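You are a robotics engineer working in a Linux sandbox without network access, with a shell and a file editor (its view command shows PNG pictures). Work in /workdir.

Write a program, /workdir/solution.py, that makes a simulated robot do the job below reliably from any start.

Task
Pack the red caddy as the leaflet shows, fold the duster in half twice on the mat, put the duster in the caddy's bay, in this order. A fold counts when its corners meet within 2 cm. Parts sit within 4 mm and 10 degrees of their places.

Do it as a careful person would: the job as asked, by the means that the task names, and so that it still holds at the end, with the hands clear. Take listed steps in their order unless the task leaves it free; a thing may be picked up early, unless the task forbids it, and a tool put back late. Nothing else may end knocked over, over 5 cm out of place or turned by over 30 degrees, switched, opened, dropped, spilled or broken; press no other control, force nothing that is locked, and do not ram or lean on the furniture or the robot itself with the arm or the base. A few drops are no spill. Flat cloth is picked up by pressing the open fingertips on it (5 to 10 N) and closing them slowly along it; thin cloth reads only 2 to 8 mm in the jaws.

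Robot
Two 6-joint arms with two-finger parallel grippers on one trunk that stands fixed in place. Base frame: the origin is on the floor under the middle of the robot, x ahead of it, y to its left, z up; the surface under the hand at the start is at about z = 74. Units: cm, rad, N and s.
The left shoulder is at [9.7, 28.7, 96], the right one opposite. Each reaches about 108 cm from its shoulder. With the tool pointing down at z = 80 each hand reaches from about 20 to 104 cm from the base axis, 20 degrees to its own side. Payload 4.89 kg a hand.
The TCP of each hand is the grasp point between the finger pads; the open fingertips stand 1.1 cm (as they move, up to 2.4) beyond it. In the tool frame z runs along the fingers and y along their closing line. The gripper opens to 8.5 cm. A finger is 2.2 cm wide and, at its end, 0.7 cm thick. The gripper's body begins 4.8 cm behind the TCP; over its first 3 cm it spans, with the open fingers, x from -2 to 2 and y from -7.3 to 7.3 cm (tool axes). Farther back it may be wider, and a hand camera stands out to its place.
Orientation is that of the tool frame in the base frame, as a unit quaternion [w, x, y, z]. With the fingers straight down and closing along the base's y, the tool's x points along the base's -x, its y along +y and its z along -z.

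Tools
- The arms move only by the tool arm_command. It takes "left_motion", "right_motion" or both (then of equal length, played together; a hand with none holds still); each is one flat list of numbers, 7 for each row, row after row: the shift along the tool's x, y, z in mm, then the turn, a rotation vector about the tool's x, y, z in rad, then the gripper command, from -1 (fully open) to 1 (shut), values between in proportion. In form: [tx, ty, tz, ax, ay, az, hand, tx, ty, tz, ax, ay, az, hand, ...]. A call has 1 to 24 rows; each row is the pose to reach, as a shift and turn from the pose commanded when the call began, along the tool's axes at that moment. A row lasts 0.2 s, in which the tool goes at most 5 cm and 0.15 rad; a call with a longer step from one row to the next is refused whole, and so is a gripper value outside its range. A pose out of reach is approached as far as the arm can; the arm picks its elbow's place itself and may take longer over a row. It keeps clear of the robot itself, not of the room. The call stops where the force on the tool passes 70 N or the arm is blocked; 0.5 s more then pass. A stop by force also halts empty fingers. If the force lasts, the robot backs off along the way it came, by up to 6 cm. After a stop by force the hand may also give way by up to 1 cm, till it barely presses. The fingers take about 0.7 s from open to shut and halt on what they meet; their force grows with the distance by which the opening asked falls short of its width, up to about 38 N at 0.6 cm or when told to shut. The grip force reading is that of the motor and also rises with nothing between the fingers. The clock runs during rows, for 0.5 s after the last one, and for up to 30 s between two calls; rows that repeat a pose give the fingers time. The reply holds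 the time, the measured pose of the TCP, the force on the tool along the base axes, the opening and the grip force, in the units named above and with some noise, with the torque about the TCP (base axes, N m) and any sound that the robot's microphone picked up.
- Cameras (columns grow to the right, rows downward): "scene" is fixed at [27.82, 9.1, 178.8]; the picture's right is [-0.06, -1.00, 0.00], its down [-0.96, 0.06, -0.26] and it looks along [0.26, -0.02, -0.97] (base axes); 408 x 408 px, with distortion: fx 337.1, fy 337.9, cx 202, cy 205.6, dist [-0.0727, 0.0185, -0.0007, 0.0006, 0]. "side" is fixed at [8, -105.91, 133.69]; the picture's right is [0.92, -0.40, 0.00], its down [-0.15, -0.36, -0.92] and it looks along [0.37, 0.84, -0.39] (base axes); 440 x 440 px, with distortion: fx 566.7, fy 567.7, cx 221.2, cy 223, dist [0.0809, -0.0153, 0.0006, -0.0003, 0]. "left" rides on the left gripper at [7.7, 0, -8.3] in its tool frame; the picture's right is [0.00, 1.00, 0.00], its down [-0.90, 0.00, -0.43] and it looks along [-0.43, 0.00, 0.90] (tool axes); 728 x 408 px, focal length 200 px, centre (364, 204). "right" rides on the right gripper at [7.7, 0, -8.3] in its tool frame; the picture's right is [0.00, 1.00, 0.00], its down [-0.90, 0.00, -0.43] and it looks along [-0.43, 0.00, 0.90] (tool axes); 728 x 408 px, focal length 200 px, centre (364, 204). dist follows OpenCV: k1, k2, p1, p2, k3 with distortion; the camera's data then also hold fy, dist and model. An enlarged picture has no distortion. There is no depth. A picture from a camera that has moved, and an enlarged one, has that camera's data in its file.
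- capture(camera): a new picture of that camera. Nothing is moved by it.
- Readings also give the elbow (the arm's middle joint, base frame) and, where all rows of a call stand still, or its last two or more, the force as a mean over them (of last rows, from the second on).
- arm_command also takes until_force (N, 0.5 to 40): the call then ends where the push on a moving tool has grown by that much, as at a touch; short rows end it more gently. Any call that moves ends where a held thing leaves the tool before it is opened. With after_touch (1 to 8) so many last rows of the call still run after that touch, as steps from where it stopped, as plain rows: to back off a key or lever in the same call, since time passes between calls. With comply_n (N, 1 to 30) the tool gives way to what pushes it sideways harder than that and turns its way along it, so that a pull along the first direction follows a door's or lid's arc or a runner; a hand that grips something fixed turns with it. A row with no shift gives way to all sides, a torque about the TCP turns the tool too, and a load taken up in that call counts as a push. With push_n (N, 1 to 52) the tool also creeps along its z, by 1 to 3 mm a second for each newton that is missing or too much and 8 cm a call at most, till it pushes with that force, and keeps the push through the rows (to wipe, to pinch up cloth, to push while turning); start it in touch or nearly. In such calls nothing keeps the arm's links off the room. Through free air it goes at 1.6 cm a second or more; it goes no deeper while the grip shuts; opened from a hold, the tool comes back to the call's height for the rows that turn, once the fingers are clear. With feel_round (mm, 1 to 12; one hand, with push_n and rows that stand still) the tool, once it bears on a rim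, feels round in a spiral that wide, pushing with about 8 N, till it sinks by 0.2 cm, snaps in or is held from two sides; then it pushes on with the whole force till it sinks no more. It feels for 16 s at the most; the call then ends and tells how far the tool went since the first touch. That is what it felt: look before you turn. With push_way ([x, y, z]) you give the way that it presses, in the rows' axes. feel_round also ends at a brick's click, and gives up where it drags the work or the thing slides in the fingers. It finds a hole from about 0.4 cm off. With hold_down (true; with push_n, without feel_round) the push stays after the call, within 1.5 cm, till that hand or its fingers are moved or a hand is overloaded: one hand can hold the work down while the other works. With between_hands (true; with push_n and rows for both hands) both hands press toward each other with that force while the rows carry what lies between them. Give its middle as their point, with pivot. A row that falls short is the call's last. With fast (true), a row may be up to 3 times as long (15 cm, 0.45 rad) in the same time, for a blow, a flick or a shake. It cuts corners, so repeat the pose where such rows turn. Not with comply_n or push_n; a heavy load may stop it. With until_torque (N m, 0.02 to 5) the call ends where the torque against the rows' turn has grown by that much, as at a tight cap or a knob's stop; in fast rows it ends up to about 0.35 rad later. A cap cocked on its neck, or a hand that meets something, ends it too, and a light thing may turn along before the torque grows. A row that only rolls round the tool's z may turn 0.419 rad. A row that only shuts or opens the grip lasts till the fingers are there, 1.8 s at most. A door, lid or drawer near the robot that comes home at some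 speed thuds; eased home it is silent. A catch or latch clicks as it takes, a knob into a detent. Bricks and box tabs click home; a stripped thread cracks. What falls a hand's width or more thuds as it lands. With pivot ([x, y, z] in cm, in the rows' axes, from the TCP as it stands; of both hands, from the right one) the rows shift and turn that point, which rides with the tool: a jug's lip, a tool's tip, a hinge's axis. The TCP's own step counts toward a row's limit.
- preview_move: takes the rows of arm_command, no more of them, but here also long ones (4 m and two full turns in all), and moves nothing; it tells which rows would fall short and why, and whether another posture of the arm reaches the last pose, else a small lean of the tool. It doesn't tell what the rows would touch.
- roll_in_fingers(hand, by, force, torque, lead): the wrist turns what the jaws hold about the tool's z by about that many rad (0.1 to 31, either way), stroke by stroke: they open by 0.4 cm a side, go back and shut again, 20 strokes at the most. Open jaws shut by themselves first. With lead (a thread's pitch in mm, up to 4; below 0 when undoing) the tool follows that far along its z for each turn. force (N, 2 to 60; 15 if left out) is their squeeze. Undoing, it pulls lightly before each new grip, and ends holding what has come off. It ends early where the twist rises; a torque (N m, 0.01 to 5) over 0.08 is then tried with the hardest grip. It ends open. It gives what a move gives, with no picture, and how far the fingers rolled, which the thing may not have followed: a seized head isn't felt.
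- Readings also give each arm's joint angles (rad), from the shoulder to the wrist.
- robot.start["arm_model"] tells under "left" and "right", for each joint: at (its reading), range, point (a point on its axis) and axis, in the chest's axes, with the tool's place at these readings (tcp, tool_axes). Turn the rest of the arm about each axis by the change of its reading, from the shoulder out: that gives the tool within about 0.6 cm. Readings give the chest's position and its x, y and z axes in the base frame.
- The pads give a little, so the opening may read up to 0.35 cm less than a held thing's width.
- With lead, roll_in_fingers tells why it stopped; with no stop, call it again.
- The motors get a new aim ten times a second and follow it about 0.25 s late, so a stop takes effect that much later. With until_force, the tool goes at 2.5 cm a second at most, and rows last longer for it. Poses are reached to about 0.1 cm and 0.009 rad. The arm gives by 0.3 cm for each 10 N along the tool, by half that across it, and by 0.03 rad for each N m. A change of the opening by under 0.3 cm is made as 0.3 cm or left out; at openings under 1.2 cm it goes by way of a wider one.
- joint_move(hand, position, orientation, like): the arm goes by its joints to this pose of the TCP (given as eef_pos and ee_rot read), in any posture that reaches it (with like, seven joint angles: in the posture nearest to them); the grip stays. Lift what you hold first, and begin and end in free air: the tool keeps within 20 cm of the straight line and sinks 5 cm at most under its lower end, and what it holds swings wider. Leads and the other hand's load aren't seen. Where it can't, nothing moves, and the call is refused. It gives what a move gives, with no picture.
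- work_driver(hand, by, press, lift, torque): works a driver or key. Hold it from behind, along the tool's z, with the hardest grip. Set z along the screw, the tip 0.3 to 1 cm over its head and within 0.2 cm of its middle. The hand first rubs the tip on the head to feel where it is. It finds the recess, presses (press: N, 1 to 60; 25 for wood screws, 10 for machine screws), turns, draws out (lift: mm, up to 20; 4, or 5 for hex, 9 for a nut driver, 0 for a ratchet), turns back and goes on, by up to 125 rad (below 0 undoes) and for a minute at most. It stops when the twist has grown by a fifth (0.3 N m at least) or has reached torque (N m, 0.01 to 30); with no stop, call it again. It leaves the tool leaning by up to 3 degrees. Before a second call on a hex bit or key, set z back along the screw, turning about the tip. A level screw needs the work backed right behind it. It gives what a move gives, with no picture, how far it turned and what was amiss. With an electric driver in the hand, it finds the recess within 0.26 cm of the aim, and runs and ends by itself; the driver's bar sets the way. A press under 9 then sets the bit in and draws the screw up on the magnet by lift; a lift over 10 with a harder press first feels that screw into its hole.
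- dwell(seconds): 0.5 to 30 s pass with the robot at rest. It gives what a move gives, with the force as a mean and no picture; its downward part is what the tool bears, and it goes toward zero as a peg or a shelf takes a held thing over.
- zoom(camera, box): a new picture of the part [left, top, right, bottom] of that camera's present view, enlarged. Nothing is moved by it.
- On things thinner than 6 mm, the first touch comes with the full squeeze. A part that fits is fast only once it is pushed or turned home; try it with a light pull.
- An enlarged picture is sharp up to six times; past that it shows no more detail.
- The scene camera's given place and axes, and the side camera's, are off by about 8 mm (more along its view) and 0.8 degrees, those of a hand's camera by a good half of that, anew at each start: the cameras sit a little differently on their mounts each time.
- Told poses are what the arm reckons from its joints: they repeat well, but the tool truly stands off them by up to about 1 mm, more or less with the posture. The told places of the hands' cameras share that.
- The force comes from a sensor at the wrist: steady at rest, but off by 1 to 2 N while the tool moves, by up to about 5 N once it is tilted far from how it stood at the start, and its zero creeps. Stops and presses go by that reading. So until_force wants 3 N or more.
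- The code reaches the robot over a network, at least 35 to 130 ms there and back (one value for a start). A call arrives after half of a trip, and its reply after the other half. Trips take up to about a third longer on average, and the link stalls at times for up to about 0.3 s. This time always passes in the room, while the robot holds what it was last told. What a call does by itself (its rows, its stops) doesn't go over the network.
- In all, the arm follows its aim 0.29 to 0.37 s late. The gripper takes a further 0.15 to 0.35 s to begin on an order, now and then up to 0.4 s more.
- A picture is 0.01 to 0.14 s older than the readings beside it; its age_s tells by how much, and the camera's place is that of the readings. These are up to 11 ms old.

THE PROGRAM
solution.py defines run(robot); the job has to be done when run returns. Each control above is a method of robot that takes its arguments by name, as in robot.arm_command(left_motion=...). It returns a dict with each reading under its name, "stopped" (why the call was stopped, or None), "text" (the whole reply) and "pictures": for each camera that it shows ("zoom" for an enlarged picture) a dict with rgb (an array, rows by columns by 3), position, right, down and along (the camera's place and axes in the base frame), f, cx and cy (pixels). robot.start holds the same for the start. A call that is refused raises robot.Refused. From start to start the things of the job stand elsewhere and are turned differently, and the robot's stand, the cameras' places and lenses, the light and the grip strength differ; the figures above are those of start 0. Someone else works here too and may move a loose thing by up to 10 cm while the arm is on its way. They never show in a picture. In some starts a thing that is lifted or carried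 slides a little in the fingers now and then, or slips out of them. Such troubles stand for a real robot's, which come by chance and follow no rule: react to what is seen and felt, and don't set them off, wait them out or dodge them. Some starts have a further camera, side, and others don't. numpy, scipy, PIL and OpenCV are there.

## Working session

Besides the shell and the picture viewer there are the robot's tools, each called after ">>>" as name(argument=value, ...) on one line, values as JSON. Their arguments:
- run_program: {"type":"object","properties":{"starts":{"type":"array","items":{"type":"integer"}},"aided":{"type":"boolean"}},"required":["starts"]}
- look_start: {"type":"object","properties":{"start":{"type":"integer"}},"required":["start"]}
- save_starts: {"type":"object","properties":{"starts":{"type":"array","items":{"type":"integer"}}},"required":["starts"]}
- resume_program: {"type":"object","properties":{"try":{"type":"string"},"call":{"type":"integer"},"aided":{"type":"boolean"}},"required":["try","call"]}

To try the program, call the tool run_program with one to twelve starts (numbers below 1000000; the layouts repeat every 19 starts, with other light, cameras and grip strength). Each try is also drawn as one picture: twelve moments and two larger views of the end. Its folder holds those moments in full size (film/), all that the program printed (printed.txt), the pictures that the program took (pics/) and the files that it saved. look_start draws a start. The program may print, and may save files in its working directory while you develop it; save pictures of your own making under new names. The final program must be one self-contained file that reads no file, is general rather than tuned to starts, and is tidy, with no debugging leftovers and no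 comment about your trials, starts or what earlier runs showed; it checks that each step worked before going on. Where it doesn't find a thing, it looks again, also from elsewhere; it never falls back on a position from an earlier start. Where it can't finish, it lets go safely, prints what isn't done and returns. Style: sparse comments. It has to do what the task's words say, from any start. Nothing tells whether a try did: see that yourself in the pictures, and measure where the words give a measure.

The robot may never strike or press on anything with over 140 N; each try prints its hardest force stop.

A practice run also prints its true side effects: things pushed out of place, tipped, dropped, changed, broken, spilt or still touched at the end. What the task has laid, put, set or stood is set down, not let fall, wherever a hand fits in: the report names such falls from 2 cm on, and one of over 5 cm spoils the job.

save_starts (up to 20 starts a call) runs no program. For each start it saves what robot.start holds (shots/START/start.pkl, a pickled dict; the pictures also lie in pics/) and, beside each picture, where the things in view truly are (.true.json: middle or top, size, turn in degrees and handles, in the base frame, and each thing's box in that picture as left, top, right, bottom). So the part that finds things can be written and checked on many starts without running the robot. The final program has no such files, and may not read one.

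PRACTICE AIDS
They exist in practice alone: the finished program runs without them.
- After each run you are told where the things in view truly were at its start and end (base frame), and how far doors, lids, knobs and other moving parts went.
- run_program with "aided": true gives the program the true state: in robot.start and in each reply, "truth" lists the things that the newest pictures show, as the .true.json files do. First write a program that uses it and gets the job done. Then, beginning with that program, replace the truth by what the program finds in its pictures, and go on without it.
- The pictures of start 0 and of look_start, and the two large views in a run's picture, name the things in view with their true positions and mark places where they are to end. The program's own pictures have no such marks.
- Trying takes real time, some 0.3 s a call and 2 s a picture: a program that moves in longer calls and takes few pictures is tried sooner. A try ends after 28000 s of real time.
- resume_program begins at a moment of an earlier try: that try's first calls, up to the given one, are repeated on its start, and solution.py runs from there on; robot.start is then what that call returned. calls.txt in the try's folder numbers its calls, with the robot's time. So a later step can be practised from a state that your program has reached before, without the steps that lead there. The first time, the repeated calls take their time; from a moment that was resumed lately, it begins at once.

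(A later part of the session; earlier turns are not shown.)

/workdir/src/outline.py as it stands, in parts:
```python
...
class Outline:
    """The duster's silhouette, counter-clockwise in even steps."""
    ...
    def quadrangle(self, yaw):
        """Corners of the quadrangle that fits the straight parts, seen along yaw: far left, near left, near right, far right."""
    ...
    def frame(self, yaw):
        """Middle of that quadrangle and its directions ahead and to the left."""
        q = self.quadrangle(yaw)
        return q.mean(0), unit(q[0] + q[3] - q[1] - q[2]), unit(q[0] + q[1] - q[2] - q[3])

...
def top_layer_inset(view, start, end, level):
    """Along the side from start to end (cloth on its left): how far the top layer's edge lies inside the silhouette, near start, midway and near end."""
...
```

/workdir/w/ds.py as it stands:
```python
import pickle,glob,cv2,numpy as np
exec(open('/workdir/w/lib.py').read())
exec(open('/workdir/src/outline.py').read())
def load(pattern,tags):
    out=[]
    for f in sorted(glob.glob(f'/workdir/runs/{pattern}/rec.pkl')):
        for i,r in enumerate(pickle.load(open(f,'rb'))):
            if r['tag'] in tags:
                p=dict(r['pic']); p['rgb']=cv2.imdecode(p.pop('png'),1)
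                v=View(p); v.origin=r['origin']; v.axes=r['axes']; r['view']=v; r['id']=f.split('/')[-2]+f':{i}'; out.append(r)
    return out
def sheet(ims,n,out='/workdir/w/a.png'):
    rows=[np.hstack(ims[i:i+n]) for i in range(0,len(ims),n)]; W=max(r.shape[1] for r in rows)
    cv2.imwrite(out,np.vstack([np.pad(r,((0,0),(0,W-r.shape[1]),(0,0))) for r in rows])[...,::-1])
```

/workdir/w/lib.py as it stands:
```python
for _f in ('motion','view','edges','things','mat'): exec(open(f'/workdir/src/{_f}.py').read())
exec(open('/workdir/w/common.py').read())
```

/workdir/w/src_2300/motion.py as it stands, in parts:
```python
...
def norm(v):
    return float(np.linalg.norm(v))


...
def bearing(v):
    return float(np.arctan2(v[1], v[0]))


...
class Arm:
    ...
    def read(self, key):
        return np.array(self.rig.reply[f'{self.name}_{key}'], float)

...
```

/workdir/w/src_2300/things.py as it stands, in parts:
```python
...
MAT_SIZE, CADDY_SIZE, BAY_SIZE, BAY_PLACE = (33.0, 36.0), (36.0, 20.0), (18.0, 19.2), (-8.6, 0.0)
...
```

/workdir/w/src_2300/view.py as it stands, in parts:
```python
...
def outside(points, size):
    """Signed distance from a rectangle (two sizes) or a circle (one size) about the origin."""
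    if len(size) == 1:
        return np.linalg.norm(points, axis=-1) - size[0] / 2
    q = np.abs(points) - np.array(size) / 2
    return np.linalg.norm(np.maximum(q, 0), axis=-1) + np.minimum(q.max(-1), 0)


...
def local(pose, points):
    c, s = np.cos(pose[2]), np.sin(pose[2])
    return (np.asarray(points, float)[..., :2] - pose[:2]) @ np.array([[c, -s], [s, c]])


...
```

View /workdir/w/a.png

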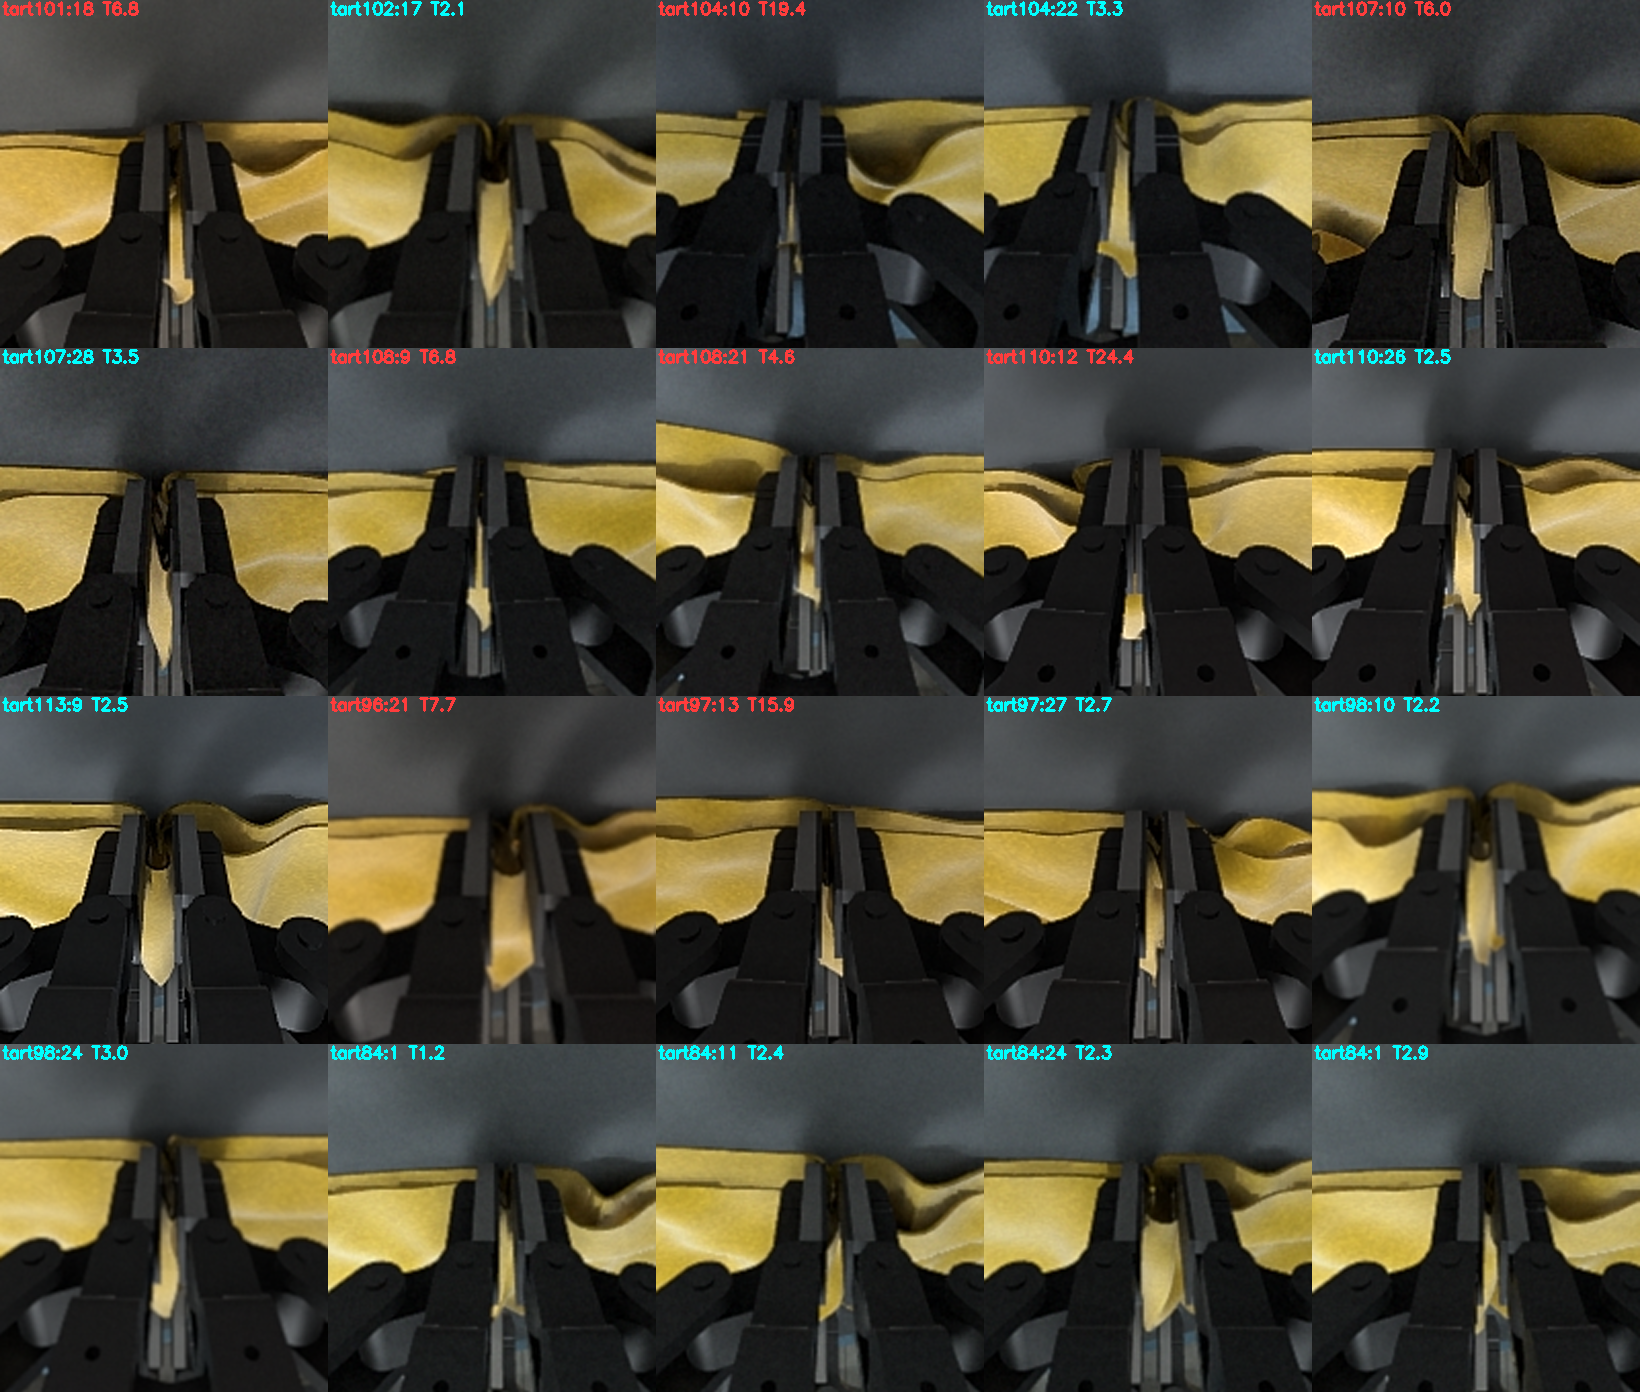

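```bash
cd /workdir; cat > w/feat.py <<'E'
exec(open('w/ds.py').read())
rows=[]
for pat in ('113_*','117_*','118_*','119_*','120_*','121_*','122_*'):
  last=None
  for r in load(pat,['packet']):
    o=Outline(r['outline'])
    if not 170<o.area<212 or r['c'] is None or not r['names'] or (last is not None and np.abs(r['c']-last).max()<0.15): continue
    last=r['c']; way=r['way']; bay=outside(local(r['caddy'],o.centre),CADDY_SIZE)<0
    q=o.quadrangle(bearing(way)); level=(74.3 if bay else 74.5)+0.7
    hem,end=top_layer_inset(r['view'],q[1],q[2],level),top_layer_inset(r['view'],q[2],q[3],level)
    _,w,on=o.frame(bearing(way)); P=np.stack([(o.points-o.centre)@w,(o.points-o.centre)@on],1)
    sf=np.ptp(P[P[:,1]<-2,0]); sn=np.ptp(P[P[:,0]<-2,1]); near=P[np.linalg.norm(o.points-q[2],axis=1)<6]; notch=np.linalg.norm(near-near.min(0),axis=1).min()
    c=r['c']; ix={v:k for k,v in r['names'].items()}; C=np.stack([(c[:,:2]-o.centre)@w,(c[:,:2]-o.centre)@on],1)-near.min(0)
    D=np.linalg.norm(c[:,None]-c,axis=2); D2=np.linalg.norm(c[:,None,:2]-c[:,:2],axis=2)
    gf,gn=max(0,1.25*hem[2]-0.25*hem[0]),max(0,1.25*end[0]-0.25*end[2]); ex=np.sqrt(np.prod(cv2.minAreaRect(o.points.astype(np.float32))[1]))-13.9
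    rows.append((D.max(),f"{r['id']:12s} {'BAY' if bay else '   '} T{D.max():.1f}/{D2.max():.1f} A{o.area:.0f} g {gf:.1f} {gn:.1f} ex {ex:.2f} sf {sf:.1f} sn {sn:.1f} notch {notch:.1f} | "+' '.join(f"{n}({C[ix[n],0]:.1f},{C[ix[n],1]:.1f})" for n in ('Ta','Ba','Bb','Tb'))))
for r in sorted(rows): print(r[1])
E
python3 w/feat.py; python3 w/all.py 122_start99 round; grep -nE "round|iron|unroll|pinch|taut|LOST|  (edge|kite|tri)" runs/122_start99/log.txt | cut -c1-150 | tail -42
```

```text
119_start84:2     T1.2/0.9 A199 g 1.5 0.0 ex 0.51 sf 14.3 sn 14.5 notch 0.6 | Ta(0.8,1.1) Ba(0.5,0.8) Bb(0.7,0.5) Tb(1.3,1.1)
118_start84:2     T1.2/1.1 A199 g 1.5 0.0 ex 0.51 sf 14.3 sn 14.5 notch 0.5 | Ta(0.5,1.1) Ba(0.3,0.7) Bb(0.6,0.5) Tb(1.4,1.0)
118_start84:5     T1.4/1.0 A198 g 1.0 0.0 ex 0.47 sf 14.2 sn 14.5 notch 0.6 | Ta(0.5,1.2) Ba(0.3,0.7) Bb(0.8,0.4) Tb(1.2,0.9)
117_start80:15 BAY T1.5/1.4 A183 g 0.3 1.5 ex 0.24 sf 14.0 sn 14.3 notch 0.6 | Ta(0.2,0.8) Ba(0.1,0.3) Bb(0.4,-0.2) Tb(0.3,1.2)
122_start110:29     T1.6/1.6 A197 g 0.5 0.0 ex 0.48 sf 14.1 sn 14.4 notch 0.4 | Ta(1.0,1.9) Ba(0.3,0.7) Bb(0.3,0.5) Tb(0.8,0.9)
122_start110:28     T1.8/1.6 A200 g 1.3 1.3 ex 0.62 sf 14.0 sn 15.0 notch 0.4 | Ta(0.9,1.9) Ba(0.4,0.7) Bb(0.3,0.5) Tb(1.6,1.5)
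122_start97:29     T1.9/1.9 A191 g 0.0 1.4 ex 0.53 sf 14.2 sn 14.6 notch 0.4 | Ta(1.8,1.5) Ba(0.3,0.3) Bb(1.0,0.5) Tb(0.8,1.5)
122_start102:20 BAY T2.0/1.9 A188 g 1.1 1.5 ex 0.64 sf 14.8 sn 14.3 notch 0.4 | Ta(1.2,1.3) Ba(1.0,-0.1) Bb(-0.2,0.0) Tb(1.2,1.1)
120_start84:2     T2.0/1.7 A189 g 0.8 1.3 ex 0.39 sf 14.1 sn 14.5 notch 0.5 | Ta(0.6,2.1) Ba(0.4,0.7) Bb(0.5,0.4) Tb(0.9,1.6)
122_start110:30 BAY T2.0/2.0 A177 g 0.5 1.8 ex -0.04 sf 14.0 sn 12.9 notch 0.2 | Ta(0.6,1.9) Ba(0.3,0.3) Bb(0.3,-0.1) Tb(0.8,1.6)
122_start102:18     T2.1/2.1 A195 g 1.3 0.0 ex 0.71 sf 13.5 sn 15.0 notch 0.3 | Ta(2.1,0.8) Ba(1.5,0.1) Bb(0.1,0.2) Tb(1.3,1.5)
117_start80:13     T2.1/1.8 A201 g 0.0 0.0 ex 0.63 sf 13.9 sn 15.1 notch 0.8 | Ta(0.8,2.1) Ba(0.7,0.8) Bb(0.8,0.5) Tb(0.1,2.1)
122_start98:26     T2.2/2.2 A196 g 1.1 0.5 ex 0.62 sf 14.7 sn 14.3 notch 0.4 | Ta(1.7,1.6) Ba(-0.0,0.3) Bb(1.5,0.9) Tb(1.2,0.7)
121_start84:3     T2.2/1.6 A198 g 1.8 0.0 ex 0.55 sf 14.5 sn 14.4 notch 1.2 | Ta(0.8,2.0) Ba(0.9,1.4) Bb(1.5,0.9) Tb(2.1,1.0)
122_start113:12     T2.2/2.2 A198 g 0.0 1.1 ex 0.74 sf 14.1 sn 15.2 notch 1.4 | Ta(1.0,3.2) Ba(-0.2,1.5) Bb(1.9,1.2) Tb(0.0,1.9)
122_start113:13 BAY T2.2/2.1 A188 g 0.0 1.4 ex 0.18 sf 14.0 sn 14.3 notch 0.7 | Ta(1.3,1.8) Ba(-0.1,0.8) Bb(1.6,0.4) Tb(0.0,1.8)
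122_start98:11     T2.2/2.1 A187 g 1.2 1.6 ex 0.19 sf 13.3 sn 14.7 notch 0.6 | Ta(1.5,1.8) Ba(0.7,0.2) Bb(0.2,0.5) Tb(1.2,2.3)
117_start86:18     T2.3/2.0 A200 g 1.1 1.6 ex 0.92 sf 14.6 sn 15.1 notch 1.2 | Ta(2.1,1.7) Ba(0.1,1.3) Bb(1.9,0.5) Tb(1.2,1.4)
122_start98:28 BAY T2.3/2.3 A189 g 2.1 0.3 ex 0.83 sf 15.1 sn 14.4 notch 0.2 | Ta(1.7,1.6) Ba(-0.0,0.1) Bb(1.5,0.8) Tb(1.9,0.2)
117_start84:25     T2.3/2.2 A194 g 1.5 1.4 ex 0.70 sf 13.8 sn 14.9 notch 1.2 | Ta(1.8,1.0) Ba(1.3,0.7) Bb(-0.1,2.0) Tb(1.2,2.3)
122_start104:25 BAY T2.3/2.0 A184 g 1.0 1.3 ex -0.04 sf 13.9 sn 13.6 notch 0.3 | Ta(0.2,0.1) Ba(0.1,-0.0) Bb(2.0,0.4) Tb(1.3,0.8)
122_start113:11     T2.3/2.3 A200 g 0.0 1.4 ex 0.90 sf 14.5 sn 15.2 notch 0.9 | Ta(1.0,2.5) Ba(-0.0,1.0) Bb(1.6,0.3) Tb(0.5,1.9)
117_start84:12     T2.4/2.4 A192 g 2.0 1.9 ex 0.50 sf 14.0 sn 14.7 notch 0.5 | Ta(1.0,1.6) Ba(0.2,1.7) Bb(0.4,1.2) Tb(2.0,3.0)
117_start86:17     T2.5/2.2 A202 g 1.3 1.6 ex 1.00 sf 14.7 sn 15.1 notch 1.0 | Ta(2.0,1.5) Ba(0.1,1.0) Bb(2.2,0.5) Tb(1.6,1.7)
122_start110:27     T2.5/2.3 A198 g 2.1 1.1 ex 0.66 sf 14.6 sn 14.6 notch 0.8 | Ta(0.0,1.5) Ba(0.7,0.7) Bb(0.9,0.5) Tb(2.3,1.4)
122_start113:10     T2.5/2.5 A201 g 0.0 2.1 ex 0.66 sf 14.4 sn 14.7 notch 0.3 | Ta(0.8,1.8) Ba(0.1,0.6) Bb(1.5,0.4) Tb(0.6,2.8)
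122_start108:24 BAY T2.5/2.1 A181 g 2.6 1.2 ex 0.58 sf 14.1 sn 14.3 notch 0.5 | Ta(1.4,1.8) Ba(1.3,-0.1) Bb(0.2,0.1) Tb(2.3,0.3)
120_start84:3     T2.6/2.5 A191 g 2.6 1.9 ex 0.80 sf 15.1 sn 14.2 notch 0.9 | Ta(0.0,0.9) Ba(1.1,0.8) Bb(1.9,0.4) Tb(2.2,2.0)
121_start84:4     T2.6/1.7 A191 g 1.1 0.0 ex 0.45 sf 13.6 sn 14.5 notch 0.7 | Ta(0.5,2.1) Ba(1.0,0.5) Bb(0.9,0.9) Tb(1.5,1.2)
122_start97:28     T2.7/2.3 A200 g 1.5 1.9 ex 0.69 sf 14.2 sn 14.9 notch 0.5 | Ta(1.6,1.3) Ba(0.4,0.5) Bb(1.9,1.6) Tb(1.9,2.3)
117_start86:16     T2.8/2.6 A201 g 1.7 0.0 ex 1.08 sf 15.0 sn 15.0 notch 0.9 | Ta(1.8,1.5) Ba(0.1,1.0) Bb(2.6,0.4) Tb(2.1,1.6)
121_start84:5     T2.8/1.4 A177 g 1.8 0.0 ex 0.51 sf 13.5 sn 14.5 notch 0.6 | Ta(1.1,2.1) Ba(0.3,1.9) Bb(0.9,1.1) Tb(1.3,2.4)
117_start84:14     T2.8/2.8 A192 g 1.6 0.0 ex 0.80 sf 14.7 sn 14.9 notch 0.3 | Ta(2.2,1.9) Ba(0.8,1.3) Bb(-0.0,0.7) Tb(1.8,2.9)
121_start84:2     T2.9/2.7 A204 g 3.2 0.0 ex 1.00 sf 15.3 sn 14.5 notch 0.6 | Ta(0.2,1.2) Ba(0.7,0.9) Bb(1.7,0.6) Tb(2.9,0.9)
117_start84:13     T2.9/2.9 A189 g 1.7 0.0 ex 0.63 sf 14.0 sn 15.0 notch 0.2 | Ta(1.5,1.9) Ba(0.1,1.3) Bb(-0.0,0.6) Tb(1.6,3.0)
122_start98:25     T3.0/2.9 A209 g 3.0 0.8 ex 1.21 sf 15.5 sn 14.6 notch 0.4 | Ta(1.6,1.7) Ba(-0.1,0.4) Bb(1.7,1.1) Tb(2.8,0.9)
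122_start98:12     T3.0/3.0 A194 g 0.0 1.5 ex 0.58 sf 13.5 sn 15.2 notch 0.6 | Ta(2.2,2.7) Ba(1.4,0.9) Bb(0.3,0.4) Tb(0.7,2.0)
117_start77:25     T3.0/2.6 A193 g 0.0 0.0 ex 0.81 sf 15.4 sn 14.3 notch 1.1 | Ta(2.7,3.3) Ba(2.0,0.8) Bb(1.3,1.3) Tb(1.1,1.5)
122_start97:31 BAY T3.0/2.9 A197 g 0.0 2.8 ex 0.67 sf 14.4 sn 14.7 notch 0.4 | Ta(2.2,0.4) Ba(0.3,0.2) Bb(1.2,0.9) Tb(0.3,2.7)
117_start76:28     T3.1/3.1 A198 g 0.8 0.0 ex 1.26 sf 15.2 sn 15.1 notch 0.9 | Ta(2.7,1.3) Ba(0.8,0.1) Bb(0.7,3.2) Tb(1.6,2.8)
122_start104:23     T3.3/3.0 A199 g 3.2 2.3 ex 0.43 sf 13.9 sn 14.7 notch 0.3 | Ta(0.4,1.1) Ba(0.2,0.3) Bb(2.1,1.0) Tb(3.1,1.1)
122_start107:29     T3.5/3.5 A191 g 2.1 1.6 ex 0.24 sf 14.0 sn 14.1 notch 0.3 | Ta(2.6,0.6) Ba(0.9,0.3) Bb(0.0,0.2) Tb(3.2,1.8)
122_start107:32 BAY T3.6/3.5 A195 g 5.4 1.0 ex 0.72 sf 14.9 sn 14.4 notch 0.3 | Ta(2.1,0.8) Ba(1.2,0.3) Bb(-0.1,0.0) Tb(2.7,2.2)
120_start84:4     T3.7/3.7 A198 g 2.2 3.9 ex 1.31 sf 14.9 sn 15.8 notch 1.1 | Ta(-0.0,1.4) Ba(1.1,1.1) Bb(2.4,0.3) Tb(1.5,3.8)
122_start98:13     T3.7/3.7 A198 g 0.0 1.6 ex 0.90 sf 13.5 sn 15.8 notch 0.6 | Ta(2.1,3.5) Ba(1.5,1.2) Bb(0.3,0.3) Tb(0.7,1.9)
113_start64:20     T3.7/3.5 A198 g 0.8 0.6 ex 0.68 sf 14.8 sn 14.5 notch 0.4 | Ta(0.4,1.0) Ba(0.4,0.4) Bb(1.4,0.5) Tb(3.2,2.3)
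122_start107:30     T3.8/3.8 A197 g 1.7 0.0 ex 0.61 sf 14.3 sn 14.3 notch 0.2 | Ta(3.6,1.4) Ba(1.9,0.9) Bb(-0.0,0.1) Tb(2.8,1.4)
122_start108:22     T4.6/4.4 A189 g 0.0 0.0 ex 0.92 sf 14.4 sn 15.0 notch 0.8 | Ta(1.6,3.2) Ba(1.4,0.8) Bb(0.3,1.0) Tb(4.4,0.2)
113_start64:19     T4.9/4.7 A200 g 2.3 0.8 ex 0.80 sf 15.0 sn 14.5 notch 0.5 | Ta(0.3,1.1) Ba(0.2,0.6) Bb(1.8,0.6) Tb(4.4,2.4)
113_start66:20     T4.9/4.9 A211 g 0.0 3.5 ex 1.46 sf 14.9 sn 15.9 notch 1.9 | Ta(2.4,1.6) Ba(2.1,0.5) Bb(-0.1,3.0) Tb(0.5,5.0)
122_start107:11     T6.0/6.0 A207 g 0.0 4.3 ex 1.50 sf 14.0 sn 17.0 notch 1.9 | Ta(0.7,3.8) Ba(1.8,0.2) Bb(3.9,0.1) Tb(0.1,4.3)
122_start101:21 BAY T7.2/7.1 A211 g 0.0 4.1 ex 2.10 sf 15.3 sn 16.0 notch 2.7 | Ta(0.7,4.0) Ba(4.2,0.9) Bb(2.1,1.6) Tb(-0.1,6.1)
122_start96:24 BAY T7.6/7.6 A198 g 0.0 1.4 ex 2.22 sf 14.9 sn 17.2 notch 3.9 | Ta(0.4,4.4) Ba(5.4,-0.1) Bb(4.4,0.3) Tb(1.1,6.3)
15
183:  kite
184:   pinch left 4.2 w 0.4 [(0, [0.4, -0.0, 0.1])]
185:   pinch right 4.2 w 0.31 [(2, [-1.6, -0.1, -3.0])]
186:   taut 32.4 way -1 [0.4, 0.31]
187:round 7 area 315 t 573.7 [[50.9, -11.2, 74.7], [75.2, -11.3, 74.6], [72.6, -31.9, 78.4], [70.9, -15.8, 74.9]] 0.43 [6.2, 16.6, 20.5, 21.1, 24.3, 3
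188:  triangle
190:   pinch right 3.2 w 0.19 [(1, [0.2, -0.0, -0.0])]
192:   pinch left 3.2 w 0.0 [(0, [-1.0, 1.0, 2.8])]
193:   pinch left 4.2 w 0.19 [(0, [2.0, 0.0, -0.8])]
194:   taut 23.4 way 1 [0.19, 0.19]
195:round 8 area 633 t 636.2 [[70.9, 6.1, 75.4], [88.8, -12.3, 74.6], [69.9, -30.9, 76.0], [56.5, -10.3, 75.4]] 0.82 [21.8, 24.6, 25.7, 26.6, 32.4, 37
196:  edge
197:   pinch right 3.2 w 0.19 [(2, [-0.5, -0.0, -0.8])]
198:   pinch left 3.2 w 0.25 [(3, [-0.1, -0.1, -0.8])]
199:   taut 23.5 way -1 [0.25, 0.19]
200:round 9 area 719 t 680.7 [[65.8, 3.9, 74.7], [84.1, -15.0, 74.6], [67.2, -34.5, 76.2], [49.1, -16.6, 75.0]] 0.94 [25.5, 25.9, 26.3, 26.4, 35.0, 38
202:  iron 0.9 1.0
203:round 9 area 379 t 709.3 [[65.8, 3.9, 74.6], [85.4, -15.0, 74.6], [67.6, -34.7, 74.6], [48.4, -16.7, 74.9]] 0.95 [26.3, 26.6, 27.0, 27.2, 37.0, 38
204:  kite
205:   pinch left 4.2 w 0.25 [(0, [1.9, -0.1, 0.2])]
206:   pinch right 4.2 w 0.25 []
207:   taut 32.7 way 1 [0.25, 0.25]
208:round 10 area 389 t 752.8 [[63.1, 4.3, 75.3], [63.7, -19.3, 75.5], [87.7, -24.4, 74.6], [69.2, -19.7, 75.8]] 0.52 [5.5, 19.1, 23.6, 24.6, 24.8, 37
209:  triangle
211:   pinch right 3.2 w 0.19 [(1, [0.2, 0.0, -0.6]), (3, [3.2, 1.1, -0.2])]
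212:   pinch left 3.2 w 0.0 [(0, [-1.1, -1.9, 2.7])]
213:   pinch left 4.2 w 0.19 [(0, [2.6, -0.3, 0.3])]
214:   taut 21.2 way -1 [0.25, 0.19]
215:round 11 area 383 t 819.6 [[49.3, -17.5, 74.3], [67.0, -32.9, 75.4], [86.6, -15.7, 74.6], [69.3, -34.6, 75.1]] 0.52 [2.9, 23.5, 25.6, 26.1, 26.3, 
216:  triangle
218:   pinch right 3.2 w 0.28 [(1, [2.3, 3.0, 1.6]), (3, [0.1, -0.8, 0.5])]
219:   pinch left 3.2 w 0.0 [(2, [-0.8, 1.4, 3.3])]
220:   pinch left 4.2 w 0.37 [(2, [1.3, 0.6, 1.3])]
221:   taut 22.6 way 1 [0.25, 0.28]
222:round 12 area 614 t 887.9 [[71.5, -28.1, 75.0], [56.3, -7.3, 74.6], [71.9, 5.7, 74.6], [89.6, -12.4, 74.8]] 0.8 [20.3, 24.0, 25.3, 25.8, 33.7, 33.
223:  edge
224:   pinch right 3.2 w 0.15 [(0, [0.0, -0.0, -0.8])]
225:   pinch left 3.2 w 0.19 [(1, [-1.2, -0.1, -0.0])]
226:   taut 24.4 way -1 [0.19, 0.15]
227:round 13 area 721 t 927.1 [[67.3, -34.9, 76.0], [49.1, -16.9, 74.1], [65.1, 3.1, 75.2], [84.0, -15.2, 75.0]] 0.94 [25.6, 25.7, 25.8, 26.3, 35.0, 3
229:  iron 0.8 1.7
230:round 13 area 380 t 956.2 [[67.6, -35.1, 74.1], [48.9, -17.1, 74.1], [65.0, 3.2, 74.6], [84.5, -14.8, 74.8]] 0.95 [25.9, 26.0, 26.4, 26.5, 35.7, 3
```

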